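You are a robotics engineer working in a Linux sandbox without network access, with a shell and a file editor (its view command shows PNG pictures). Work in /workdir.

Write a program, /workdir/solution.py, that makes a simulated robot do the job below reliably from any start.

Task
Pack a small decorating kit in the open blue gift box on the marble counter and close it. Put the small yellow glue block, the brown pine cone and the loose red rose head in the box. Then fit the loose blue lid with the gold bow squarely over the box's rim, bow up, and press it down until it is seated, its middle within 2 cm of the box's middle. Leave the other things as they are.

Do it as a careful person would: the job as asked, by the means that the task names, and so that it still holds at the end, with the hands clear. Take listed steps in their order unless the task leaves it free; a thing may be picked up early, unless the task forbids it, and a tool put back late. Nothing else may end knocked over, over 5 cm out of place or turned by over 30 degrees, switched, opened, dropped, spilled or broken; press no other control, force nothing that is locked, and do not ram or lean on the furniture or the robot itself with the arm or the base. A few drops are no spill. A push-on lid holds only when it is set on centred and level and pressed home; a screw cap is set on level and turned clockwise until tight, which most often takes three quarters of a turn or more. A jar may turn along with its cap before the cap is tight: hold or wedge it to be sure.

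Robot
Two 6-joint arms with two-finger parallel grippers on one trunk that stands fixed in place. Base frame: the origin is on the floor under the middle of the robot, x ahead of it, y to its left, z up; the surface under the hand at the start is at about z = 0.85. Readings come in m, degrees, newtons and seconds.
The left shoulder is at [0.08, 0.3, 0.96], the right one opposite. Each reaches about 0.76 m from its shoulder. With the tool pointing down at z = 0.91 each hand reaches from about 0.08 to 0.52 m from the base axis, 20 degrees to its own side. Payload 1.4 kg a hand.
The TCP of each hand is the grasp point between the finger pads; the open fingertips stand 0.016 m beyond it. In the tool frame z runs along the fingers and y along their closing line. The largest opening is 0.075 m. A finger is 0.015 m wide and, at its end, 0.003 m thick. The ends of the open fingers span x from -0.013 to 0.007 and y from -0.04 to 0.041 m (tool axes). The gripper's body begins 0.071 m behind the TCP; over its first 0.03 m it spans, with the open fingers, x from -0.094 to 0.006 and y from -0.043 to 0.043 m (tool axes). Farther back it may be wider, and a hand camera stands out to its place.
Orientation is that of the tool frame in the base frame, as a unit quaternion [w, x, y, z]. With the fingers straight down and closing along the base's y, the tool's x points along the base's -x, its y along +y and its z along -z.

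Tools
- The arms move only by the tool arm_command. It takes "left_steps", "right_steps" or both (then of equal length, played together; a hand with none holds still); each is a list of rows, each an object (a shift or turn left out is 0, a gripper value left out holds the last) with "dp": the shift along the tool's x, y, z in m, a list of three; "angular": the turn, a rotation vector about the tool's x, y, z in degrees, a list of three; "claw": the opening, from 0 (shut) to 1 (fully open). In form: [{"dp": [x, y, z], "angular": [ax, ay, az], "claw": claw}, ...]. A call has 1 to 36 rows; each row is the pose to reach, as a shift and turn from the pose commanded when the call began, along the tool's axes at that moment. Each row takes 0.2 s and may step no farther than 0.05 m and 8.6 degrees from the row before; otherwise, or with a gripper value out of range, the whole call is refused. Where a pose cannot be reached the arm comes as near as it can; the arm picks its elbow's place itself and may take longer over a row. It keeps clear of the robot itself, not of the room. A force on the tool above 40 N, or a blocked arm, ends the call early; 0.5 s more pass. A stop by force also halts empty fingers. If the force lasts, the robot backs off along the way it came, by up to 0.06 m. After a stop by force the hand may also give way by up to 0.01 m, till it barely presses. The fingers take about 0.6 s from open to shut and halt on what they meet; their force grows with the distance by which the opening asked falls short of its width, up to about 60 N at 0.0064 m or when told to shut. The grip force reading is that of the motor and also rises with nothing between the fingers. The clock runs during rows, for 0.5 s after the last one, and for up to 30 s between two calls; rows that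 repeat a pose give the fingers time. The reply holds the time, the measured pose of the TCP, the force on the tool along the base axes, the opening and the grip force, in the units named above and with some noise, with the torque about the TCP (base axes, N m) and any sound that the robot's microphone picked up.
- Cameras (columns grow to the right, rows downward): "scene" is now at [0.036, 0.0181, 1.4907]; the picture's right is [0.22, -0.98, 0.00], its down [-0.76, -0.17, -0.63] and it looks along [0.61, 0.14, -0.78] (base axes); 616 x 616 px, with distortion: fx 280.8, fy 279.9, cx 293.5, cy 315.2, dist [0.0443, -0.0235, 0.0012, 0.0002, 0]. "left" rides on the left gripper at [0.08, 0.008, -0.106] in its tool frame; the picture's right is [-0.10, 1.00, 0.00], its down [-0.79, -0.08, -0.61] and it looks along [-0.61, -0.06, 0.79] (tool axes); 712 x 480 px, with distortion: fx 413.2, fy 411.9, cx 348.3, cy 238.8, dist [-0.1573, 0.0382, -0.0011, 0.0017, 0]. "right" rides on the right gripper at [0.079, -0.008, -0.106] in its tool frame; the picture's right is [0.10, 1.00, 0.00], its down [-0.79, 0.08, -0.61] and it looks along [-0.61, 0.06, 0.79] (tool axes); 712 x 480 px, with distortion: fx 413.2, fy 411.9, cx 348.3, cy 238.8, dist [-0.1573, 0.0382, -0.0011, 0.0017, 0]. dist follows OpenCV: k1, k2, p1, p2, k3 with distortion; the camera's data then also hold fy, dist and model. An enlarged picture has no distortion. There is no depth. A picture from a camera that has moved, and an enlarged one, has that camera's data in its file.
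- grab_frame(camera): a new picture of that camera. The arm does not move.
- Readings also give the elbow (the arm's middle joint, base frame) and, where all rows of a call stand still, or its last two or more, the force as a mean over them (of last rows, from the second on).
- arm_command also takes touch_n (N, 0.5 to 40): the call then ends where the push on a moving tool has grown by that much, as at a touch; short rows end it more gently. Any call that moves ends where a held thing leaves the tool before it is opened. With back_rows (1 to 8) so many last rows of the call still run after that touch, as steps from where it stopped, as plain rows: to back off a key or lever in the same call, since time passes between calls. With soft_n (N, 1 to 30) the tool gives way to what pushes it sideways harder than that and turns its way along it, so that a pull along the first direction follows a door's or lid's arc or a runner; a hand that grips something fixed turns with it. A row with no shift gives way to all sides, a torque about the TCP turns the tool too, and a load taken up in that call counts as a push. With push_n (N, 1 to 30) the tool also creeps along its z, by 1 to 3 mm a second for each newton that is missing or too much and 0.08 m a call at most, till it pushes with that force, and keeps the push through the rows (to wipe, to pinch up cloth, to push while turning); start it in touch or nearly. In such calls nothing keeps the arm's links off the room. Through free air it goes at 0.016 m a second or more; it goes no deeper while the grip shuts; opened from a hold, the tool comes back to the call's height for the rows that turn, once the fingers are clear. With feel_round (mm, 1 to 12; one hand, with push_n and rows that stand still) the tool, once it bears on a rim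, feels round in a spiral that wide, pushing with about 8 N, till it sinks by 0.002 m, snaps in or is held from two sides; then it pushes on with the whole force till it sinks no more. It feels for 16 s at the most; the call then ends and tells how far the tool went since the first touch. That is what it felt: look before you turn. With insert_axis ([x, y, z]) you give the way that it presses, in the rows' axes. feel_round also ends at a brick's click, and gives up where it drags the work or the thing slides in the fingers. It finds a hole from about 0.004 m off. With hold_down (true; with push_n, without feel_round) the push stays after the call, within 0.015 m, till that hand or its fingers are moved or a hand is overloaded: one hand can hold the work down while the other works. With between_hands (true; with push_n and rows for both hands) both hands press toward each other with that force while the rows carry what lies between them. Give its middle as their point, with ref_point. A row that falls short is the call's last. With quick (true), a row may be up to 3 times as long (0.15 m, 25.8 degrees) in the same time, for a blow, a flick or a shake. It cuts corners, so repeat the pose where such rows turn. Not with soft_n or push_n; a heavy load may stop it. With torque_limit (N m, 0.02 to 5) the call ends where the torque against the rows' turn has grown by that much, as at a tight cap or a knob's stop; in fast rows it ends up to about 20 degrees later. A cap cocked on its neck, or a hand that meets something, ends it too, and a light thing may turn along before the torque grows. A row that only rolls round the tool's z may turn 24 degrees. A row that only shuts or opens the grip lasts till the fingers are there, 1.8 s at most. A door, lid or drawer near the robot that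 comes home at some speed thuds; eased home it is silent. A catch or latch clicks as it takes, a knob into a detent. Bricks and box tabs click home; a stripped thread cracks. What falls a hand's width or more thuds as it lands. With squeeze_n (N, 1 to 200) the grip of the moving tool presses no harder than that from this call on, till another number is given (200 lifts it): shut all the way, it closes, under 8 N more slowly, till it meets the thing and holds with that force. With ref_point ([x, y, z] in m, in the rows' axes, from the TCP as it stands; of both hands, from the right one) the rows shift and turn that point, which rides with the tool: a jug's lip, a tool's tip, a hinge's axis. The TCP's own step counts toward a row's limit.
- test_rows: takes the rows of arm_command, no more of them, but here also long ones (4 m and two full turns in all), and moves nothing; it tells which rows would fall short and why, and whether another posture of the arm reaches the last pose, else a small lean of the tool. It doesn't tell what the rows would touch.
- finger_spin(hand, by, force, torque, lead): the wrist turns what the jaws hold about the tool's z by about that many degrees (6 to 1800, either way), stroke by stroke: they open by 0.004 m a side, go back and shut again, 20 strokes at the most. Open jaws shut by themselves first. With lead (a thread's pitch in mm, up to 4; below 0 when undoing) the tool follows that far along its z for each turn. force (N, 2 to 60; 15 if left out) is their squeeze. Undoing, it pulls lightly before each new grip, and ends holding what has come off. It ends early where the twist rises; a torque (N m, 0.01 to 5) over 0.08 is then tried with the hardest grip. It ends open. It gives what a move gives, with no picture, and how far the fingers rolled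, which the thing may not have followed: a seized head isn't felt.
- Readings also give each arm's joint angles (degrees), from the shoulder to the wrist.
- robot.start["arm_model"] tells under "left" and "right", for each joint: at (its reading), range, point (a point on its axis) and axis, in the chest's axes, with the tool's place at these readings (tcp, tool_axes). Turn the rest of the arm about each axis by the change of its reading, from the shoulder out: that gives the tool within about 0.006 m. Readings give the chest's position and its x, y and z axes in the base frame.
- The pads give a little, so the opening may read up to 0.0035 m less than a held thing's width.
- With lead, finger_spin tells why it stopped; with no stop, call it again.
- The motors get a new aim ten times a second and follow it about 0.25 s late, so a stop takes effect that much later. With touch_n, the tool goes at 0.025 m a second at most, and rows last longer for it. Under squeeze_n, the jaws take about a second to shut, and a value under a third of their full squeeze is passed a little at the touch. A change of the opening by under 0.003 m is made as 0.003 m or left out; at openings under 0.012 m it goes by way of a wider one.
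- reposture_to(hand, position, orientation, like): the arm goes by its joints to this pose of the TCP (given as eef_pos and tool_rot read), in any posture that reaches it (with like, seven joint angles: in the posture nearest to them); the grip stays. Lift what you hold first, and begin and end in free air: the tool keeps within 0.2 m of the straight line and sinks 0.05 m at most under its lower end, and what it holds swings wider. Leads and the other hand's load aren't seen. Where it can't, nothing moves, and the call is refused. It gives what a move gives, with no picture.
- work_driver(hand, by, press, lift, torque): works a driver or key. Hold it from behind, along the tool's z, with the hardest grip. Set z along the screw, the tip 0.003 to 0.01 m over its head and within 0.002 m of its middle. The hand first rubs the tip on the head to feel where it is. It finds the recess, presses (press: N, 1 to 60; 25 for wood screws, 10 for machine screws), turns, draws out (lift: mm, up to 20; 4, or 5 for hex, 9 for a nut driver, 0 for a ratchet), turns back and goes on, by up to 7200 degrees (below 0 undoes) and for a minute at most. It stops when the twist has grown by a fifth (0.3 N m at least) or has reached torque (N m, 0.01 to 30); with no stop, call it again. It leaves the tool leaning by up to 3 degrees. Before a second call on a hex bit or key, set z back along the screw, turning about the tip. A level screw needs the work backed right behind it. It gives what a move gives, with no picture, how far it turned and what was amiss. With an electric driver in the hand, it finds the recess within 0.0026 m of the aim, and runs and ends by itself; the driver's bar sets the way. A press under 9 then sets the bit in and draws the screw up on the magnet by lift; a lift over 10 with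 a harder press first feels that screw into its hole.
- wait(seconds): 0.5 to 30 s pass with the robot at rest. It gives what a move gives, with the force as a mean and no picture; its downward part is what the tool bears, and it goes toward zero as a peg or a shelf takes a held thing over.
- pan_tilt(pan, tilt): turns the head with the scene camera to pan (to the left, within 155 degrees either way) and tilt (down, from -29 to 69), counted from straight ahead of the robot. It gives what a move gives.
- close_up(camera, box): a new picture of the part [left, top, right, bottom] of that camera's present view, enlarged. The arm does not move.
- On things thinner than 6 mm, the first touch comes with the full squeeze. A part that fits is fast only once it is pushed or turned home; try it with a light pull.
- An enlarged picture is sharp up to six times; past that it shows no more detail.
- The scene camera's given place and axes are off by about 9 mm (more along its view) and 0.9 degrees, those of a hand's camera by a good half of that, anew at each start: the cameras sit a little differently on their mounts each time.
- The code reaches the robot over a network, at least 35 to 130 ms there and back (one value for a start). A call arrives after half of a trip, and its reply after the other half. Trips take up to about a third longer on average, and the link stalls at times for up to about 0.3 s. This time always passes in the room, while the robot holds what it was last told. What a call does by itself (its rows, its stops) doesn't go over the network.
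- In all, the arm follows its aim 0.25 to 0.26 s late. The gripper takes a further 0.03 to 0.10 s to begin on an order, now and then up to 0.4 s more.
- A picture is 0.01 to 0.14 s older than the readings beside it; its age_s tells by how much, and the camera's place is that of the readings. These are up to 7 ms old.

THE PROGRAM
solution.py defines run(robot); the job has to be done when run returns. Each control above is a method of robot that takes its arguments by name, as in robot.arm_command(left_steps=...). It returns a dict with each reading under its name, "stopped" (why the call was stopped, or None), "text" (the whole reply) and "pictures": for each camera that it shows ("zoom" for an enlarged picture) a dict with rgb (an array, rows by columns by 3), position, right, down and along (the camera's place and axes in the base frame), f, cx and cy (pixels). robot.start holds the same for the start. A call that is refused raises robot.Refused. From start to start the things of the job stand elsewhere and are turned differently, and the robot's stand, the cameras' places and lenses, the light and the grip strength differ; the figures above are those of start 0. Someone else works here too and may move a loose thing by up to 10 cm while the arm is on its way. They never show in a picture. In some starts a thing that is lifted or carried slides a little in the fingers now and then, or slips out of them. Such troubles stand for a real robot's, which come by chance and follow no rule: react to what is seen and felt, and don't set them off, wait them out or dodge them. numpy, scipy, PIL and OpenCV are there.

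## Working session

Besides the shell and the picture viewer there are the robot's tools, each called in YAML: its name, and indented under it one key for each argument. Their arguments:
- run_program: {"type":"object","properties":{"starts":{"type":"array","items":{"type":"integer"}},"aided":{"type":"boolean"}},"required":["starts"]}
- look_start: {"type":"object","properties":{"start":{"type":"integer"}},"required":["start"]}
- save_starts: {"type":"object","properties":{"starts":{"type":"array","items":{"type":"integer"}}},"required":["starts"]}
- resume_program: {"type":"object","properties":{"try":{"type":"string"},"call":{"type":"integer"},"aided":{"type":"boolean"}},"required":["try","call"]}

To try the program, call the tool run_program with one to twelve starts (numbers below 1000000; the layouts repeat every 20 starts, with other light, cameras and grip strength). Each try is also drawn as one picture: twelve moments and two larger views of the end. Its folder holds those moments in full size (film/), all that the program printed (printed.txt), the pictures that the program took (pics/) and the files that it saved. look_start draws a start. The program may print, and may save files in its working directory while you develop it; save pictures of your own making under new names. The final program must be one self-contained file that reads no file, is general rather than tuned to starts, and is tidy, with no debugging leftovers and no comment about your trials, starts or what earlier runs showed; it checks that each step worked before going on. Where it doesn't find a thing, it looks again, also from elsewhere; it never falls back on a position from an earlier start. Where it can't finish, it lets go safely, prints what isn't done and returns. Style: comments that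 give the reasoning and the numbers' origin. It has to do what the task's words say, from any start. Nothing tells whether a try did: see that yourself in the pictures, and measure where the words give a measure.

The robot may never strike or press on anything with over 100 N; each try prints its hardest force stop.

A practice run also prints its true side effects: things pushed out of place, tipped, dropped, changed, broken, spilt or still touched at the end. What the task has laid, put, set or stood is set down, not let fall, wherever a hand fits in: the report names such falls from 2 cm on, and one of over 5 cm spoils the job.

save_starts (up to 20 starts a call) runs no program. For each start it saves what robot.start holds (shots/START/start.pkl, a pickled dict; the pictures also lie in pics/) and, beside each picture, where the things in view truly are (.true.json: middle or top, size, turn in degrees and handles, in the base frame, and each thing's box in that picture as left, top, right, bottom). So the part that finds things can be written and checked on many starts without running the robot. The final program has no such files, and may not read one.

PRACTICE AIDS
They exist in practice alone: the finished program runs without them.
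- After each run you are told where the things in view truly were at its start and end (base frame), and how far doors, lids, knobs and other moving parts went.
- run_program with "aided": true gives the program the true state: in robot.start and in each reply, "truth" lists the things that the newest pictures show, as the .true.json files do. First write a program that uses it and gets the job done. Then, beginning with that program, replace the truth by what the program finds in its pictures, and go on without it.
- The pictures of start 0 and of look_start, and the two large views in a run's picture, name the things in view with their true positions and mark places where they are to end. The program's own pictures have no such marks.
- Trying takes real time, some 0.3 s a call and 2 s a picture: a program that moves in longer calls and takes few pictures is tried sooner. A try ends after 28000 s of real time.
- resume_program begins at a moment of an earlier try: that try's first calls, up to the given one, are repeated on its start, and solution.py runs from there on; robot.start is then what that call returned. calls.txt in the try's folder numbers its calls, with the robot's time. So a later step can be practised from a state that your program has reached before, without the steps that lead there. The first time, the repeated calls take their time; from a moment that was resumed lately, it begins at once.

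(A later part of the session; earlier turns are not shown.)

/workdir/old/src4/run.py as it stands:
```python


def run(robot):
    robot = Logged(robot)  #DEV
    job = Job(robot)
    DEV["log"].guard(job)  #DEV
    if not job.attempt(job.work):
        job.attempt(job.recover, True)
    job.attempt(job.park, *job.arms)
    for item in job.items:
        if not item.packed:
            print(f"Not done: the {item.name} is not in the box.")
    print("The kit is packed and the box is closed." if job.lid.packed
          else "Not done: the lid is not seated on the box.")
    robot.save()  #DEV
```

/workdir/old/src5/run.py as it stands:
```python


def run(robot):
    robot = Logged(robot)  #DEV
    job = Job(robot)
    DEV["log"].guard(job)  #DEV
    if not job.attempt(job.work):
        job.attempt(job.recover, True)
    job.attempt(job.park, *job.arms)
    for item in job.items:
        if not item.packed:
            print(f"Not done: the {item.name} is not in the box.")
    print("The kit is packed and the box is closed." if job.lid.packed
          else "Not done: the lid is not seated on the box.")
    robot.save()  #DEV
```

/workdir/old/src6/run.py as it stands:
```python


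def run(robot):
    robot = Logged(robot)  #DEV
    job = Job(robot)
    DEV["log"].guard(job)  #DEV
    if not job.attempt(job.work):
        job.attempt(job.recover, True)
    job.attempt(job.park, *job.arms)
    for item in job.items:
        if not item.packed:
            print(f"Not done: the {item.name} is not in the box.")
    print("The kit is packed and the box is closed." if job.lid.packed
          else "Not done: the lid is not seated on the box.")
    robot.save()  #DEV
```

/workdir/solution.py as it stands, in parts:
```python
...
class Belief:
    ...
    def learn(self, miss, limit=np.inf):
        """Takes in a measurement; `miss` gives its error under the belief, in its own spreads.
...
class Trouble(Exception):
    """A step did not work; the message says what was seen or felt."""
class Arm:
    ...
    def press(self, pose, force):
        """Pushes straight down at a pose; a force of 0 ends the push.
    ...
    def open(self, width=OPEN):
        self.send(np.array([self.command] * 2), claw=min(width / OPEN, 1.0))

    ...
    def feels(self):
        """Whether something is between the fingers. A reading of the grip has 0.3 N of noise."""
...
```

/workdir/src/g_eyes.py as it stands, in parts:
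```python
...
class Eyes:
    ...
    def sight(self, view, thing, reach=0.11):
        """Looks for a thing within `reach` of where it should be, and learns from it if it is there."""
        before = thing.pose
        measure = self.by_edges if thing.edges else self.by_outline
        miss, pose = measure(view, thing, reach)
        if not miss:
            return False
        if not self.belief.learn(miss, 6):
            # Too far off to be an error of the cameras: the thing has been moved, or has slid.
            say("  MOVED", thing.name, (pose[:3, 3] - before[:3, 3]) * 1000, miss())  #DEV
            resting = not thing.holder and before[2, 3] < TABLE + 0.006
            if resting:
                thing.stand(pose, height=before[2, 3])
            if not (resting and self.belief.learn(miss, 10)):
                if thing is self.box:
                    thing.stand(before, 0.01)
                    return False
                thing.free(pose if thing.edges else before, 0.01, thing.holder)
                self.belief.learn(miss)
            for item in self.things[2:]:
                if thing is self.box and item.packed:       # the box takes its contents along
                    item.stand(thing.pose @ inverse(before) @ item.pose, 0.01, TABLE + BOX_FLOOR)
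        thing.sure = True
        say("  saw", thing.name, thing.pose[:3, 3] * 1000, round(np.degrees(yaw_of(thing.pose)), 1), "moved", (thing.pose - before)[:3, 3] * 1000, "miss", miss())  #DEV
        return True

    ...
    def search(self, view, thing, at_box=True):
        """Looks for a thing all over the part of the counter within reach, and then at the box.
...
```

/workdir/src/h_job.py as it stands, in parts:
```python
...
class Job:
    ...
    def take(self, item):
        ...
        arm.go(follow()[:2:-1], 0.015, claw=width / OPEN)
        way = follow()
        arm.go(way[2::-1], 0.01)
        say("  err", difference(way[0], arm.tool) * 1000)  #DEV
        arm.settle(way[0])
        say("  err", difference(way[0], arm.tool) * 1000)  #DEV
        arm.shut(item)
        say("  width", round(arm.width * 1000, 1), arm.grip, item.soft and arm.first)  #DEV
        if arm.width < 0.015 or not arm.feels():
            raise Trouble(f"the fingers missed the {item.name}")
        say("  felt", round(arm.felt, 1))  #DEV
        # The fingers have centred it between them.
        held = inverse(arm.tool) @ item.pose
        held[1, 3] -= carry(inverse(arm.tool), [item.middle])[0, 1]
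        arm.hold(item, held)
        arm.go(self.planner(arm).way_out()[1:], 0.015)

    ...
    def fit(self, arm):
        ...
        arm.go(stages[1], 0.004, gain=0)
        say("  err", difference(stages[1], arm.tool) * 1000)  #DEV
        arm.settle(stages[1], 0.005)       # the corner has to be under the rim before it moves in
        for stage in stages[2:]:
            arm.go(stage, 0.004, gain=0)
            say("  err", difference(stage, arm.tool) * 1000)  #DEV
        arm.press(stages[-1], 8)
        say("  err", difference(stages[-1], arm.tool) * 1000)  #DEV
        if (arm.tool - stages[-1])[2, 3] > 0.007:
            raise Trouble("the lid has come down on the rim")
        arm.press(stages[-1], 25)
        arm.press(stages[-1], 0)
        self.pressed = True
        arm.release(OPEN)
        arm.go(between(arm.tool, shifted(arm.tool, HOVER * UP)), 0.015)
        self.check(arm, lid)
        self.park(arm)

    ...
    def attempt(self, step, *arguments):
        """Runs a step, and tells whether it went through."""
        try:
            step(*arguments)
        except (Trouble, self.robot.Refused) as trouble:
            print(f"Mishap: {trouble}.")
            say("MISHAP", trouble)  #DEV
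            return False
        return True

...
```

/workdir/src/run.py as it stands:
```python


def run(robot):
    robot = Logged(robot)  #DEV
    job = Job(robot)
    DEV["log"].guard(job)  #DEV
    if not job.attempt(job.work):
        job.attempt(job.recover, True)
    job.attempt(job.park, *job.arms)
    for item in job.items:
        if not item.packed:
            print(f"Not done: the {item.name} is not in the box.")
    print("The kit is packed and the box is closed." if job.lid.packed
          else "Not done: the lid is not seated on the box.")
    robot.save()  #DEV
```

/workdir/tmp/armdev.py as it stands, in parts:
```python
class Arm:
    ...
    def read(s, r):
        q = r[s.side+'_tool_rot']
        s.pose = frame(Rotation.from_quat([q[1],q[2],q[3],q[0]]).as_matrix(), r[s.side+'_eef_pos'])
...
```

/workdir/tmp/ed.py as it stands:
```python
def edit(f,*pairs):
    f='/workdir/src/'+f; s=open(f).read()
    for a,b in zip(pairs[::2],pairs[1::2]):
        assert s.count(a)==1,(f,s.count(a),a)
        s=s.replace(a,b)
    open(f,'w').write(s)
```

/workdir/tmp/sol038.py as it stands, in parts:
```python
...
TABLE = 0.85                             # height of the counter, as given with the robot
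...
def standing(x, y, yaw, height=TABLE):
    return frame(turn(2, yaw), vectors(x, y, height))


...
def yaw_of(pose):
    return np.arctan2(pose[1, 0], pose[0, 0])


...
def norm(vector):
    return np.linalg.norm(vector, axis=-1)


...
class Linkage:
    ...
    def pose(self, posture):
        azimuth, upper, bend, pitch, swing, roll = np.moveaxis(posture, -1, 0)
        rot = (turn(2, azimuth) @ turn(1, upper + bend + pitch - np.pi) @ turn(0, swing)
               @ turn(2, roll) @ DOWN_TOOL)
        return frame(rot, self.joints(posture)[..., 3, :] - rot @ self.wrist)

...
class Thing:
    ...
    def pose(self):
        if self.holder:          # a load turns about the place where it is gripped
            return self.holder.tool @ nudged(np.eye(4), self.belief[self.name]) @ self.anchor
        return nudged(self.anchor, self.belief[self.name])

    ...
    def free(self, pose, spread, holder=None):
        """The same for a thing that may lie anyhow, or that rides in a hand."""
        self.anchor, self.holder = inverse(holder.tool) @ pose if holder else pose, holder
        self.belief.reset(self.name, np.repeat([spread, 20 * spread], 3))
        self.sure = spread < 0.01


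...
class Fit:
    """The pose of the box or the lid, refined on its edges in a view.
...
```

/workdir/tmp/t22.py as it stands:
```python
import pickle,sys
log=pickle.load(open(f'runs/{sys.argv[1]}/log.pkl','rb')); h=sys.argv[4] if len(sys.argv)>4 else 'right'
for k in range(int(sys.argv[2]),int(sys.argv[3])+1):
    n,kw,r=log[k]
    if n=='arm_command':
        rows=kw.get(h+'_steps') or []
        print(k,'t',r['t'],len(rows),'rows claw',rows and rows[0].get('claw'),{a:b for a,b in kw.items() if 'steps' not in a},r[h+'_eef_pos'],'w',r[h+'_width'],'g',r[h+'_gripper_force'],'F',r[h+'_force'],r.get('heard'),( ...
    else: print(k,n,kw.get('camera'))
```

```bash
cd /workdir; cat build.sh; ./build.sh final; awk 'length>100{n++; if(length>104) print FILENAME":"NR": "length} END{print n" lines >100"}' solution.py; python3 -m pyflakes solution.py 2>&1 | head; grep -n "DEV\|say(\|truth\|pickle\|open(" solution.py | grep -v "arm.open\|self.open\|def open" | head; sed -n 1,330p solution.py
```

```text
#!/bin/bash
# dev build: ./build.sh [tmp/exp.py] ; final build: ./build.sh final
cd /workdir
if [ "$1" = final ]; then
  cat src/[a-z]_*.py src/run.py | grep -v '#DEV' > solution.py
else
  cat src/[a-z]_*.py src/dev_log.py src/run.py $1 > solution.py
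fi
python -m py_compile solution.py && wc -l solution.py
1893 solution.py
solution.py:1410: 108
solution.py:1412: 105
solution.py:1832: 108
30 lines >100
python3.13: No module named pyflakes
"""Packs the glue block, the pine cone and the rose head into the gift box and fits its lid.

The joints are soft and their readings are some degrees off, while the lid has only 1.5 mm of
play on the box. So one Kalman filter estimates the cameras' mounts, the joints' offsets and the
things' places from every picture, and all moves are planned on that estimate against a model of
the hand. Units are metres, radians and newtons; a pose is a 4 x 4 matrix.
"""
from functools import partial
from itertools import permutations, product

import cv2
import numpy as np
from scipy.spatial.transform import Rotation

TABLE = 0.85                             # height of the counter, as given with the robot
UP = np.array([0.0, 0.0, 1.0])
SIDES = np.array([[1.0, 0, 0], [0, 1, 0], [-1, 0, 0], [0, -1, 0]])
DOWN_TOOL = np.diag([-1.0, 1.0, -1.0])   # fingers straight down, closing along y
DEGREE = np.pi / 180


# ---------------------------------------------------------------- poses and numerics

def turn(axis, angle):
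    """Rotation matrices about a coordinate axis (0, 1 or 2), for one angle or many."""
    angle = np.asarray(angle, float)
    i, j = (axis + 1) % 3, (axis + 2) % 3
    out = np.zeros(angle.shape + (3, 3))
    out[..., axis, axis] = 1.0
    out[..., i, i] = out[..., j, j] = np.cos(angle)
    out[..., j, i] = np.sin(angle)
    out[..., i, j] = -np.sin(angle)
    return out


def frame(rot=np.eye(3), pos=(0, 0, 0)):
    """Poses from rotations and positions (one or many of either)."""
    rot, pos = np.asarray(rot, float), np.asarray(pos, float)
    out = np.zeros(np.broadcast_shapes(rot.shape[:-2], pos.shape[:-1]) + (4, 4))
    out[..., :3, :3] = rot
    out[..., :3, 3] = pos
    out[..., 3, 3] = 1.0
    return out


def vectors(*parts):
    return np.stack(np.broadcast_arrays(*parts), -1).astype(float)


def standing(x, y, yaw, height=TABLE):
    return frame(turn(2, yaw), vectors(x, y, height))


def inverse(pose):
    rot = np.swapaxes(pose[..., :3, :3], -1, -2)
    return frame(rot, -(rot @ pose[..., :3, 3:])[..., 0])


def carry(pose, points):
    """Points (n x 3) of a pose's own frame, in the outer frame; for one pose or many."""
    return np.asarray(points) @ np.swapaxes(pose[..., :3, :3], -1, -2) + pose[..., None, :3, 3]


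def shifted(pose, shift):
    return frame(pose[..., :3, :3], pose[..., :3, 3] + shift)


def nudged(pose, step):
    """The pose shifted by step[:3] and turned about its own origin by step[3:] (outer axes)."""
    step = np.asarray(step, float)
    rot = Rotation.from_rotvec(step[..., 3:].reshape(-1, 3)).as_matrix()
    return frame(rot.reshape(step.shape[:-1] + (3, 3)) @ pose[..., :3, :3],
                 pose[..., :3, 3] + step[..., :3])


def difference(goal, pose):
    """The step for which nudged(pose, step) is the goal."""
    rot = Rotation.from_matrix(goal[..., :3, :3] @ np.swapaxes(pose[..., :3, :3], -1, -2))
    return np.concatenate([goal[..., :3, 3] - pose[..., :3, 3], rot.as_rotvec()], -1)


def between(first, last, count=8):
    """A straight way of poses."""
    return nudged(first, np.linspace(0, 1, count)[:, None] * difference(last, first))


def yaw_of(pose):
    return np.arctan2(pose[1, 0], pose[0, 0])


def tilt_of(pose):
    return np.arccos(np.clip(pose[..., 2, 2], -1, 1))


def wrapped(angle, period):
    return (angle + period / 2) % period - period / 2


def norm(vector):
    return np.linalg.norm(vector, axis=-1)


def ramp(value, low, high):
    return np.clip((value - low) / (high - low), 0, 1)


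def jacobian(function, size, step=1e-5):
    """A function's value and slope at zero."""
    value = function(np.zeros(size))
    return value, np.stack([(function(step * unit) - value) / step for unit in np.eye(size)], -1)


def cheapest(cost, ranges, rounds):
    """Minimises a cost over ranges by differential evolution; gives the values and their cost.

    The cost takes one array of samples for each range.
    """
    random = np.random.default_rng(0)
    low, high = np.array(ranges, float).T
    samples = random.uniform(low, high, (15 * rounds, len(low)))
    costs = cost(*samples.T)
    for k in range(rounds):
        order = np.argsort(costs)[:int(120 - 85 * k / rounds)]
        samples, costs = samples[order], costs[order]
        leader, first, second = (samples[random.integers(count, size=len(samples))]
                                 for count in (len(samples) // 5, len(samples), len(samples)))
        step = (leader - samples + first - second) * random.uniform(0.3, 0.9, (len(samples), 1))
        trials = np.clip(samples + step * (random.random(step.shape) < 0.8), low, high)
        trial_costs = cost(*trials.T)
        better = trial_costs < costs
        samples[better], costs[better] = trials[better], trial_costs[better]
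    return samples[costs.argmin()], costs.min()


def cheapest_of_three(cost, ranges, rounds, index):
    """The same for a cost with several valleys along one range, which is searched in thirds."""
    ends = np.linspace(*ranges[index], 4)
    return min((cheapest(cost, ranges[:index] + [third] + ranges[index + 1:], rounds)
                for third in zip(ends, ends[1:])), key=lambda found: found[1])


class Belief:
    """A Kalman filter over named groups of corrections."""

    def __init__(self):
        self.mean, self.cov, self.slots = np.zeros(0), np.zeros((0, 0)), {}

    def __getitem__(self, name):
        return self.mean[self.slots[name]]

    def reset(self, name, spread):
        """Starts a group anew at zero, independent of all the others."""
        if name not in self.slots:
            self.slots[name] = slice(len(self.mean), len(self.mean) + len(spread))
            self.mean, self.cov = (np.pad(a, (0, len(spread))) for a in (self.mean, self.cov))
        slot = self.slots[name]
        self.mean[slot] = self.cov[slot] = self.cov[:, slot] = 0
        self.loosen(name, spread)

    def loosen(self, name, spread):
        self.cov[self.slots[name], self.slots[name]] += np.diag(np.square(spread))

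    def learn(self, miss, limit=np.inf):
        """Takes in a measurement; `miss` gives its error under the belief, in its own spreads.

        One that lies more than `limit` spreads from what is expected is refused (False).
        """
        prior = self.mean

        def miss_at(mean):
            self.mean = mean
            return miss()

        mean = prior
        for _ in range(3):
            value, slope = jacobian(lambda step: miss_at(mean + step), len(mean))
            surprise = slope @ (mean - prior) - value
            weight = np.linalg.inv(slope @ self.cov @ slope.T + np.eye(len(value)))
            gain = self.cov @ slope.T @ weight
            mean = prior + gain @ surprise
        if surprise @ weight @ surprise > limit ** 2:
            self.mean = prior
            return False
        keep = np.eye(len(mean)) - gain @ slope
        self.mean, self.cov = mean, keep @ self.cov @ keep.T + gain @ gain.T
        return True


# ---------------------------------------------------------------- the arm's geometry

class Linkage:
    """Closed-form kinematics of one arm, with the lengths taken from the robot's arm model.

    The arm is a turntable, three parallel pitch joints and a two-joint wrist. A posture holds
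    their angles: azimuth, upper arm from upright, elbow's bend, wrist's pitch, swing and roll.
    """

    def __init__(self, start, side):
        model = start["arm_model"][side]
        point, axis = np.array(model["point"]), np.array(model["axis"])
        at, self.range = np.radians(model["at"]), np.radians(model["range"])
        self.base = np.array(start["chest position"]) + [point[0, 0], point[0, 1], point[1, 2]]
        self.offset = norm(point[1, :2] - point[0, :2])
        self.upper, self.fore = norm(point[3] - point[1]), norm(point[4] - point[3])
        bend = np.arccos((point[3] - point[1]) @ (point[4] - point[3]) / self.upper / self.fore)
        self.straight = at[3] - bend              # the elbow's reading when it is stretched
        wrist = point[6] + axis[6] * ((point[5] - point[6]) @ axis[6])
        self.neck = norm(wrist - point[4])
        self.wrist = np.array(model["tool_axes"]) @ (wrist - model["tcp"]) * [1, 0, 1]

    def posture(self, pose):
        """Postures for tool poses; beyond the reach the elbow's bend comes out negative."""
        rot = pose[..., :3, :3]
        wrist = pose[..., :3, 3] + rot @ self.wrist - self.base
        azimuth = np.arctan2(wrist[..., 1], wrist[..., 0])
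        local = turn(2, -azimuth) @ rot @ DOWN_TOOL
        lean = -np.arctan2(local[..., 0, 2], local[..., 2, 2])
        swing = -np.arcsin(np.clip(local[..., 1, 2], -1, 1))
        roll = np.arctan2(local[..., 1, 0], local[..., 1, 1])
        out = norm(wrist[..., :2]) - self.offset - self.neck * np.sin(lean)
        up = wrist[..., 2] + self.neck * np.cos(lean)
        cosine = (out**2 + up**2 - self.upper**2 - self.fore**2) / (2 * self.upper * self.fore)
        bend = np.arccos(np.clip(cosine, -1, 1))
        upper = np.arctan2(out, up) - np.arctan2(self.fore * np.sin(bend),
                                                 self.upper + self.fore * np.cos(bend))
        return vectors(azimuth, upper, bend - np.arccosh(np.maximum(cosine, 1)),
                       np.pi - lean - upper - bend, swing, roll)

    def room(self, posture):
        """How far the tool may stray before the arm is stretched or a joint at its end."""
        _, _, bend, pitch, swing, roll = np.moveaxis(posture, -1, 0)
        reach = np.sign(bend) * (self.upper + self.fore) * (1 - np.cos(bend / 2))
        # The swing stays 15 degrees short of its end, where two joints of the wrist line up.
        spare = np.min([self.range[3, 1] - self.straight - bend, self.range[6, 1] - abs(roll),
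                        self.range[4, 1] - abs(pitch - self.straight),
                        self.range[5, 1] - 105 * DEGREE - abs(swing)], axis=0)
        return np.minimum(reach, 0.15 * spare)    # the hand is about 0.15 m long

    def joints(self, posture):
        """Places of the shoulder, the elbow, the wrist's pitch joint and the wrist's centre."""
        azimuth, slopes = posture[..., :1], np.cumsum(posture[..., 1:4], -1)
        lengths = np.array([self.upper, self.fore, self.neck])
        out = np.cumsum(np.insert(lengths * np.sin(slopes), 0, self.offset, -1), -1)
        up = np.cumsum(np.insert(lengths * np.cos(slopes), 0, 0, -1), -1)
        return self.base + vectors(out * np.cos(azimuth), out * np.sin(azimuth), up)

    def pose(self, posture):
        azimuth, upper, bend, pitch, swing, roll = np.moveaxis(posture, -1, 0)
        rot = (turn(2, azimuth) @ turn(1, upper + bend + pitch - np.pi) @ turn(0, swing)
               @ turn(2, roll) @ DOWN_TOOL)
        return frame(rot, self.joints(posture)[..., 3, :] - rot @ self.wrist)

    def bearing(self, point):
        """The azimuth of a point, seen from the arm's base."""
        return np.arctan2(point[..., 1] - self.base[1], point[..., 0] - self.base[0])


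def pointing(heading, pitch, bank=0.0):
    """Tool axes that close square to a heading and pitch the fingers forward along it.

    `bank` tips the closing line out of the level.
    """
    return turn(2, heading) @ turn(0, bank) @ turn(1, -np.asarray(pitch)) @ DOWN_TOOL


def block(xs, ys, zs):
    """The corners of a cuboid, or the points of a grid."""
    return np.array(list(product(xs, ys, zs)), float)


# The gripper in tool axes. Opening, fingertips and body are from the robot's description; the
# rest is measured on pictures of the hand. A finger's sections are z, least x and thickness.
OPEN = 0.075
FINGER = np.array([[0.016, -0.008, 0.003], [0.0, -0.015, 0.006], [-0.02, -0.028, 0.012],
                   [-0.04, -0.048, 0.018], [-0.054, -0.09, 0.023], [-0.07, -0.094, 0.023]])
BODY = block((-0.096, 0.008), (-0.045, 0.045), (-0.092, -0.068))
MOTOR = block((-0.074, -0.014), (-0.03, 0.03), (-0.2, -0.092))
STALK = block((-0.014, 0.075), (-0.013, 0.013), (-0.122, -0.108))
CAMERA = carry(frame(turn(1, -38 * DEGREE), (0.088, 0, -0.116)),
               block((-0.015, 0.015), (-0.022, 0.022), (-0.015, 0.015)))
LINK_RADIUS = 0.04
BALL = np.array([way / norm(way) for way in block(*[(-1, 0, 1)] * 3) if way.any()])


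def finger_pieces(width):
    """Both fingers at an opening, as convex pieces of eight corners."""
    return [np.array([[x, sign * (width / 2 + y), z] for z, least, thick in FINGER[k:k + 2]
                      for x in (least, 0.006) for y in (0, thick)])
            for sign in (-1, 1) for k in range(len(FINGER) - 1)]


def wire(pieces, spacing):
    """Points along the edges of pieces of eight corners, thinned out where they crowd."""
    points = np.concatenate([
        np.linspace(piece[k], piece[k | bit], int(norm(piece[k] - piece[k | bit]) / spacing) + 2)
        for piece in pieces for k in range(8) for bit in (1, 2, 4) if not k & bit])
    kept = []
    for point in points:
        if not kept or norm(np.array(kept) - point).min() > 0.003:
            kept.append(point)
    return np.array(kept)


# ---------------------------------------------------------------- the things

# All sizes are measured on calibrated pictures. A thing's origin is the middle of its foot.
BOX_HALF, BOX_WALL, BOX_HIGH, BOX_FLOOR = 0.0654, 0.00135, 0.0966, 0.004
LID_HALF, LID_HIGH, LID_BEVEL, LID_CORNER = 0.0695, 0.0296, 0.0016, 0.0044
LID_SEAT = 0.071                              # height of the seated lid's foot
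RIBBON_HALF, RIBBON_TOP = 0.0091, 0.0303     # the lid's ribbon runs along the lid's x
BOW_SKEW = 9 * DEGREE                        # the loops do not lie quite square to the ribbon
BOW = carry(frame(turn(2, BOW_SKEW)), block((-0.01, 0.01), (-0.042, 0.042), (LID_HIGH, 0.052)))


def rings(*sections):
    """Points on a round body, from its heights and radii."""
    angles = np.arange(12) * np.pi / 6
    return np.concatenate([vectors(r * np.cos(angles), r * np.sin(angles), z) for z, r in sections])


class Shape:
    """How a thing looks as it lies in one way."""

    period = 0.0      # it looks the same after this turn; 0 if round
    edges = None      # for the exact fit of its pose
    on_box = BOX_FLOOR      # the height at which it comes to rest if it falls over the box
    soft = False

    def spins(self, pose, step):
        """The pose turned about its own z in steps, through all that looks different."""
```

```bash
cd /workdir && python3 - <<'E'
import glob,re,numpy as np
z=[]
for f in glob.glob('/workdir/runs/03[2389]*/log.txt'):
    L=[l for l in open(f).read().split('\n') if '  err' in l or ' rel ' in l]
    k=[i for i,l in enumerate(L) if ' rel ' in l]
    if k and len(L)-k[-1]==8: z.append(float(re.findall(r'-?\d+\.?\d*',L[-1].split('err')[1])[2]))
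print(sorted(z))
E
sed -n '/^# ---.* pictures\|^class View/,/^class Match/p' solution.py | head -130; sed -n '/^class Fit/,/^# ----/p' solution.py; sed -n '1410p;1412p;1832p' solution.py
```

```text
[-0.9, -0.0, 0.2, 0.7, 0.9, 1.0, 1.2, 1.2, 1.2, 1.4, 1.6, 1.6, 1.6, 1.6, 1.8, 1.9, 2.2, 2.2, 2.4, 2.4, 2.4, 2.6, 2.6, 2.7, 2.7, 2.8, 3.1, 3.1, 3.2, 3.6, 3.7, 4.0, 4.1, 4.6, 5.6]
# ---------------------------------------------------------------- pictures

def camera_pose(picture):
    """A picture's camera as the robot tells it (x right, y down, z along)."""
    axes = np.stack([picture["right"], picture["down"], picture["along"]], 1)
    return frame(Rotation.from_matrix(axes).as_matrix(), picture["position"])


class View:
    """A picture with its lens; `camera` gives the camera's pose under the present belief.

    Light and colour cast are judged against `marble`, the counter's colour in this camera.
    """

    def __init__(self, picture, camera, marble=None):
        self.rgb = cv2.GaussianBlur(np.float32(picture["rgb"])[..., :3], (0, 0), 0.8)
        self.focal = np.array([picture["f"], picture.get("fy", picture["f"])])
        self.centre = np.array([picture["cx"], picture["cy"]])
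        self.lens = np.array(picture.get("dist", np.zeros(5)), float)
        self.camera, self.pose = camera, camera()
        self.cool = self.rgb[..., 2] - self.rgb[..., 0]
        self.hidden = np.zeros(self.cool.shape, np.float32)
        self.marble = self.counter_colour() if marble is None else marble

    def project(self, points, pose=None):
        """Pixels of points; those behind or far beside the camera land outside the picture."""
        pose = self.pose if pose is None else pose
        local = (np.asarray(points) - pose[:3, 3]) @ pose[:3, :3]
        x, y = np.moveaxis(local[..., :2] / np.maximum(local[..., 2:], 1e-3), -1, 0)
        k1, k2, p1, p2 = self.lens[:4]
        r2 = np.minimum(x * x + y * y, 3.0)
        gain = 1 + k1 * r2 + k2 * r2 * r2
        bent = vectors(x * gain + 2 * p1 * x * y + p2 * (r2 + 2 * x * x),
                       y * gain + p1 * (r2 + 2 * y * y) + 2 * p2 * x * y)
        return np.clip(bent, -10, 10) * self.focal + self.centre

    def onto_ray(self, point, pixel):
        """The level shift that brings a point onto the ray through a pixel.

        Rays flatter than 0.1 tell little of the distance, so there the point keeps its own.
        """
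        flat = cv2.undistortPointsIter(np.reshape((pixel - self.centre) / self.focal, (1, 1, 2)),
                                       np.eye(3), self.lens, None, None, (3, 30, 1e-8))
        ray, offset = self.pose[:3, :3] @ np.r_[flat.ravel(), 1], point - self.pose[:3, 3]
        ray /= norm(ray)
        distance = (ray[2] * offset[2] + 0.1**2 * norm(offset)) / (ray[2]**2 + 0.1**2)
        return (ray * distance - offset) * [1, 1, 0]

    def eye_in(self, pose):
        return carry(inverse(pose), [self.pose[:3, 3]])[0]

    def sample(self, layer, pixels, outside=0.0):
        pixels = np.asarray(pixels, np.float32)
        flat = pixels.reshape(-1, 2)
        padded = np.resize(flat, (-(-len(flat) // 512), 512, 2))     # OpenCV limits a map's sides
        values = cv2.remap(layer, padded, None, cv2.INTER_LINEAR,
                           borderMode=cv2.BORDER_CONSTANT, borderValue=outside)
        return values.ravel()[:len(flat)].reshape(pixels.shape[:-1])

    def cover(self, pieces):
        """A layer that is 1 where convex pieces appear."""
        mask = np.zeros(self.cool.shape, np.uint8)
        for piece in pieces:
            ahead = piece[(piece - self.pose[:3, 3]) @ self.pose[:3, 2] > 0.02]
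            if len(ahead):
                cv2.fillConvexPoly(mask, cv2.convexHull(np.int32(self.project(ahead))), 1)
        return mask

    def counter_colour(self):
        """The median of the beige pixels on the counter; None if too little of it is in view."""
        pixels = self.project(vectors(*np.mgrid[0.46:0.8:0.01, -0.4:0.5:0.01], TABLE))
        red, green, blue = rgb = np.array([self.sample(self.rgb[..., k], pixels) for k in range(3)])
        beige = (red > green) & (green > 1.12 * blue) & (red < 1.9 * blue) & (green > 70)
        return np.median(rgb[:, beige], 1) if beige.sum() > 150 else None

    def front_edge(self):
        """The x of the counter's front edge: one slab's thickness behind the dark slats under it."""
        xs, ys = np.arange(0.28, 0.6, 0.002), np.arange(-0.35, 0.3, 0.004)
        pixels = self.project(vectors(xs[:, None], ys, TABLE), self.camera())
        light = self.sample(self.rgb[..., 1], pixels)
        return xs[np.argmax(np.percentile(light, 75, axis=1) > 0.75 * self.marble[1])] + 0.022

    def colour(self, name):
        """A layer that is 1 where a pixel has a colour, -1 where not, and 0 where it can't be told.

        The ramps lie midway to the look-alikes.
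        """
        marble = np.float32([160, 140, 110] if self.marble is None else self.marble)
        red, green, blue = np.moveaxis(np.log((self.rgb + 8) / (marble + 8)), -1, 0)
        if name == "blue":          # but not the teal of a tape dispenser
            sure, maybe = ramp(blue - red, 0.35, 0.6) * ramp(2 * green - red - blue, 0.25, 0.05), 0
        elif name == "yellow":      # neither a leaf's green nor red; glare or deep shade may hide it
            hue = abs(red - green - 0.12)
            sure = (ramp((red + green) / 2 - blue, 0.1, 0.28) * ramp(hue, 0.32, 0.22)
                    * ramp(red, -0.75, -0.4))
            maybe = np.maximum(ramp(red, 0.15, 0.3), ramp(red - blue, 0.08, 0.2) * ramp(hue, 0.5, 0.4))
        elif name == "brown":       # dark and warm, but not red; its glints look like a shadow
            maybe = ramp(green, -0.2, -0.5) * ramp(red - blue, -0.2, 0) * ramp(red - green, 0.8, 0.6)
            sure = maybe * ramp(red - green, 0.12, 0.24)
        else:                       # the rose's green sepals may lie before its red
            sure = ramp(red - green, 0.55, 0.9) * ramp(red, -1.2, -0.8)
            maybe = ramp(green - red, 0.03, 0.12) * ramp(green - blue, 0.1, 0.25)
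        return np.maximum(2 * sure, maybe + sure) - 1


class Match:
class Fit:
    """The pose of the box or the lid, refined on its edges in a view.

    `share` is the part of the edges in view that the picture bears out, `count` their number,
    `weight` the information matrix of the pose (for nudged steps, at one pixel of noise).
    """

    def __init__(self, view, thing, pose, reach=14):
        guess, prior = pose, np.repeat([0.01, 0.05], 3) ** -2.0
        self.pose, self.share, self.count, self.weight = pose, 0.0, 0, np.zeros((6, 6))
        for width in (reach, 0.7 * reach, 0.5 * reach, max(reach / 3, 3), 3, 2, 2):
            points, found, normals, total = match_edges(view, thing, pose, width)
            if len(points) < 12:
                return
            for _ in range(3):
                miss, slope = jacobian(lambda step: np.sum(
                    (view.project(carry(nudged(pose, step), points)) - found) * normals, 1), 6)
                trust = 1 / (1 + (3 * miss / width) ** 2) / max(width / 3, 1) ** 2
                weight = slope.T @ (slope * trust[:, None])
                pull = slope.T @ (trust * miss) + prior * difference(pose, guess)
                pose = nudged(pose, -np.linalg.solve(weight + np.diag(prior), pull))
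        self.pose, self.weight = pose, weight
        self.count = int(np.sum(abs(miss) < 1))
        self.share = self.count / total


def fingertip(sign):
    """The corner of an open finger that its hand's camera sees as the tip, in tool axes."""
    return np.array([0.007, sign * (OPEN / 2 + 0.00125), 0.014])


def find_tip(view, tool, sign):
    """The pixel of an open fingertip, or None where something dark behind it spoils its outline."""
    tip, root = view.project(carry(tool, [fingertip(sign), [0, sign * (OPEN / 2 + 0.004), -0.035]]))
    light = view.rgb.mean(2) + 3 * np.maximum(view.cool + 5, 0)       # blue counts as light
    (u, v), (left, top) = np.int32(root), np.int32(tip) - 50
    dark = np.percentile(light[v - 15:v + 15, u - 15:u + 15], 70)
    back = min(np.median(light[top:top + 40, left + 20:left + 80]), 3 * dark)
    mask = np.zeros(light.shape, np.uint8)
    window = np.s_[top:, min(left, u - 20):max(left + 100, u + 20)]
    mask[window] = light[window] < (dark + back) / 2
    labels = cv2.connectedComponents(cv2.morphologyEx(mask, cv2.MORPH_OPEN, np.ones((5, 5))))[1]
    if not labels[v, u] or back < 1.5 * dark:
        return None
    rows, columns = np.nonzero(labels == labels[v, u])
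    below = rows - rows.min()
    widths = np.array([np.sum(below == k) for k in (5, 15, 30)])
    if np.any(abs(widths - [12.5, 21.5, 33.5]) > [3, 4, 6]):          # the taper of a clean tip
        return None
    return np.array([columns[below < 8].mean(), rows.min()])


# ---------------------------------------------------------------- moving an arm
            return fit.count * (1 - bool(thing.holder) * (norm((fit.pose - thing.pose)[:3, 3]) / 0.02) ** 2)
        fit = max((Fit(view, thing, start, pixels) for start in starts for pixels in (20, 8)), key=worth)
                    thing.free(standing(*thing.pose[:2, 3], yaw_of(thing.pose), TABLE + thing.on_box), 0.01)
```

```bash
cd /workdir && python3 - <<'E'
import glob,re,pickle,numpy as np
out=[]
for f in glob.glob('/workdir/runs/03[2389]*/log.txt'):
    L=[l for l in open(f).read().split('\n') if '  err' in l or ' rel ' in l]
    k=[i for i,l in enumerate(L) if ' rel ' in l]
    if k and len(L)-k[-1]==8:
        n=int(L[-1][1:4]); log=pickle.load(open(f.replace('log.txt','log.pkl'),'rb')); h='left' if 'left_steps' in log[n][1] else 'right'
        z=float(re.findall(r'-?\d+\.?\d*',L[-1].split('err')[1])[2])
        out.append((round(z+1000*(log[n][2][h+'_eef_pos'][2]-log[n+1][2][h+'_eef_pos'][2]),1),round(log[n+1][2][h+'_force'][2])))
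print(sorted(out))
E
python3 - <<'E'
exec(open('/workdir/tmp/ed.py').read())
edit('g_eyes.py','''            return fit.count * (1 - bool(thing.holder) * (norm((fit.pose - thing.pose)[:3, 3]) / 0.02) ** 2)
''','''            off = norm((fit.pose - thing.pose)[:3, 3]) if thing.holder else 0
            return fit.count * (1 - (off / 0.02) ** 2)
''','''        fit = max((Fit(view, thing, start, pixels) for start in starts for pixels in (20, 8)), key=worth)
''','''        fit = max((Fit(view, thing, *start) for start in product(starts, (20, 8))), key=worth)
''')
edit('h_job.py','''                    thing.free(standing(*thing.pose[:2, 3], yaw_of(thing.pose), TABLE + thing.on_box), 0.01)
''','''                    level = standing(*thing.pose[:2, 3], yaw_of(thing.pose), TABLE + thing.on_box)
                    thing.free(level, 0.01)
''')
E
```

```text
[(-4.1, -1), (-3.2, 2), (-3.2, 4), (-2.3, 1), (-2.2, 2), (-2.1, 0), (-2.1, 0), (-1.8, -2), (-1.7, 4), (-1.6, -2), (-1.6, 0), (-1.6, 4), (-1.4, -2), (-1.2, 3), (-1.1, 4), (-0.9, 2), (-0.1, 3), (0.1, 0), (0.3, 2), (0.3, 3), (0.4, -2), (1.2, 1), (2.2, -1), (5.5, 25), (5.8, 24), (5.8, 24), (7.8, 22), (9.1, 23), (9.5, 24), (9.7, 23), (9.8, 26), (9.9, 24), (10.7, 23), (14.1, 23), (14.3, 22)]
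```

```bash
cd /workdir && for s in 50 51 58; do n=$(grep "  err" runs/038_start$s/log.txt | tail -1 | cut -c2-4); for h in left; do python3 tmp/t22.py 038_start$s $((n-1)) $((n+4)) $h | cut -c1-170; done; echo; done
```

```text
173 t 344.4 5 rows claw None {} [0.5116, -0.0311, 0.9751] w 0.015 g 51.9 F [2.6, -2.8, 5.5] None 
174 t 346.4 7 rows claw None {} [0.5097, -0.031, 0.9718] w 0.015 g 52.0 F [-0.9, 0.5, 8.7] None 
175 t 349.3 9 rows claw None {} [0.5133, -0.0335, 0.9741] w 0.015 g 52.1 F [0.1, -0.8, 4.2] None stopped in row 9 (left hand): the arm was blocked; the comma
176 t 350.7 4 rows claw None {} [0.5123, -0.0324, 0.9741] w 0.015 g 52.1 F [-3.5, 2.5, 0.9] None 
177 t 352.2 2 rows claw 1.0 {} [0.5078, -0.0292, 0.9683] w 0.075 g 0.1 F [1.4, -2.1, 3.2] None 
178 t 354.4 8 rows claw None {} [0.5038, -0.0259, 1.004] w 0.075 g 0.0 F [-3.2, 2.6, -2.0] None 

186 t 396.7 4 rows claw None {} [0.4473, 0.1277, 0.9664] w 0.0166 g 43.5 F [5.0, -0.9, 3.4] None 
187 t 398.3 5 rows claw None {} [0.4464, 0.1278, 0.9644] w 0.0165 g 43.2 F [1.0, 0.6, 9.4] None 
188 t 400.1 6 rows claw None {} [0.444, 0.129, 0.9588] w 0.0165 g 42.4 F [-0.2, 1.2, 24.2] None 
189 t 402.3 8 rows claw None {} [0.4472, 0.1282, 0.9665] w 0.0165 g 42.8 F [-1.4, 0.5, -0.8] None 
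190 t 403.7 2 rows claw 1.0 {} [0.4491, 0.1282, 0.9669] w 0.075 g 0.1 F [2.2, 0.1, 1.5] None 
191 t 405.9 8 rows claw None {} [0.4507, 0.1286, 1.0165] w 0.075 g 0.0 F [-5.4, 3.4, -4.1] None 

155 t 306.9 5 rows claw None {} [0.4819, -0.0622, 0.976] w 0.0169 g 53.2 F [0.2, -0.3, 2.2] None 
156 t 308.7 6 rows claw None {} [0.4807, -0.0625, 0.9713] w 0.0169 g 54.0 F [-4.8, 4.0, 6.1] None 
157 t 311.5 9 rows claw None {} [0.4828, -0.0657, 0.9741] w 0.0169 g 53.0 F [1.7, -1.5, 3.0] None stopped in row 9 (left hand): the arm was blocked; the comma
158 t 312.9 4 rows claw None {} [0.4825, -0.0633, 0.9743] w 0.0167 g 52.7 F [-4.6, 3.2, -1.6] None 
159 t 314.3 2 rows claw 1.0 {} [0.4821, -0.06, 0.9735] w 0.075 g 0.1 F [-5.6, 3.5, 0.4] None 
160 t 316.2 7 rows claw None {} [0.4774, -0.0573, 1.0145] w 0.075 g 0.0 F [-5.2, 4.7, -2.9] None 
```

```bash
cd /workdir && python3 - <<'E'
exec(open('/workdir/tmp/ed.py').read())
edit('h_job.py','''        if (arm.tool - stages[-1])[2, 3] > 0.007:
            raise Trouble("the lid has come down on the rim")
        arm.press(stages[-1], 25)
''','''        # The rim would hold the lid 26 mm high; with no box under it, 8 N would sink it 20 mm.
        height = (arm.tool - stages[-1])[2, 3]
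        if height > 0.007:
            raise Trouble("the lid has come down on the rim")
        if height < -0.012:
            raise Trouble("the lid has not met the box")
        arm.press(stages[-1], 25)          # the most that a push fit is said to need
''','''        except (Trouble, self.robot.Refused) as trouble:
''','''        except (Trouble, self.robot.Refused, np.linalg.LinAlgError) as trouble:
''','''        if arm.width < 0.015 or not arm.feels():
''','''        if arm.width < 0.015 or not arm.feels():       # no item is thinner than 20 mm
''')
edit('g_eyes.py','''        if not self.belief.learn(miss, 6):
''','''        if not self.belief.learn(miss, 6):
''')
E
./build.sh final && python3 - <<'E'
import ast,re
s=open('/workdir/solution.py').read(); t=ast.parse(s)
names=set(re.findall(r'[A-Za-z_]\w*',s))
for n in ast.walk(t):
    if isinstance(n,(ast.FunctionDef,ast.ClassDef)) and len(re.findall(r'\b'+n.name+r'\b',s))<2: print('unused',n.name)
for n in t.body:
    if isinstance(n,ast.Assign):
        for x in ast.walk(n.targets[0]):
            if isinstance(x,ast.Name) and len(re.findall(r'\b'+x.id+r'\b',s))<2: print('unused',x.id)
for a in set(re.findall(r'self\.(\w+)',s)):
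    if len(re.findall(r'\.'+a+r'\b',s))<2 and not re.search(r'def '+a+r'\b|\b'+a+r'\b.*=',s): print('attr',a)
print(max(map(len,s.split('\n'))), re.findall(r'.*\b(?:trial|start \d|run \d|earlier|debug)\b.*',s))
E
tail -14 solution.py; cp solution.py tmp/final1.py
```

```text
1899 solution.py
unused run
unused __getitem__
unused __getattr__
104 []
        if all(item.packed for item in self.items):
            self.persist(self.close, self.lid)


def run(robot):
    job = Job(robot)
    if not job.attempt(job.work):
        job.attempt(job.recover, True)
    job.attempt(job.park, *job.arms)
    for item in job.items:
        if not item.packed:
            print(f"Not done: the {item.name} is not in the box.")
    print("The kit is packed and the box is closed." if job.lid.packed
          else "Not done: the lid is not seated on the box.")
```

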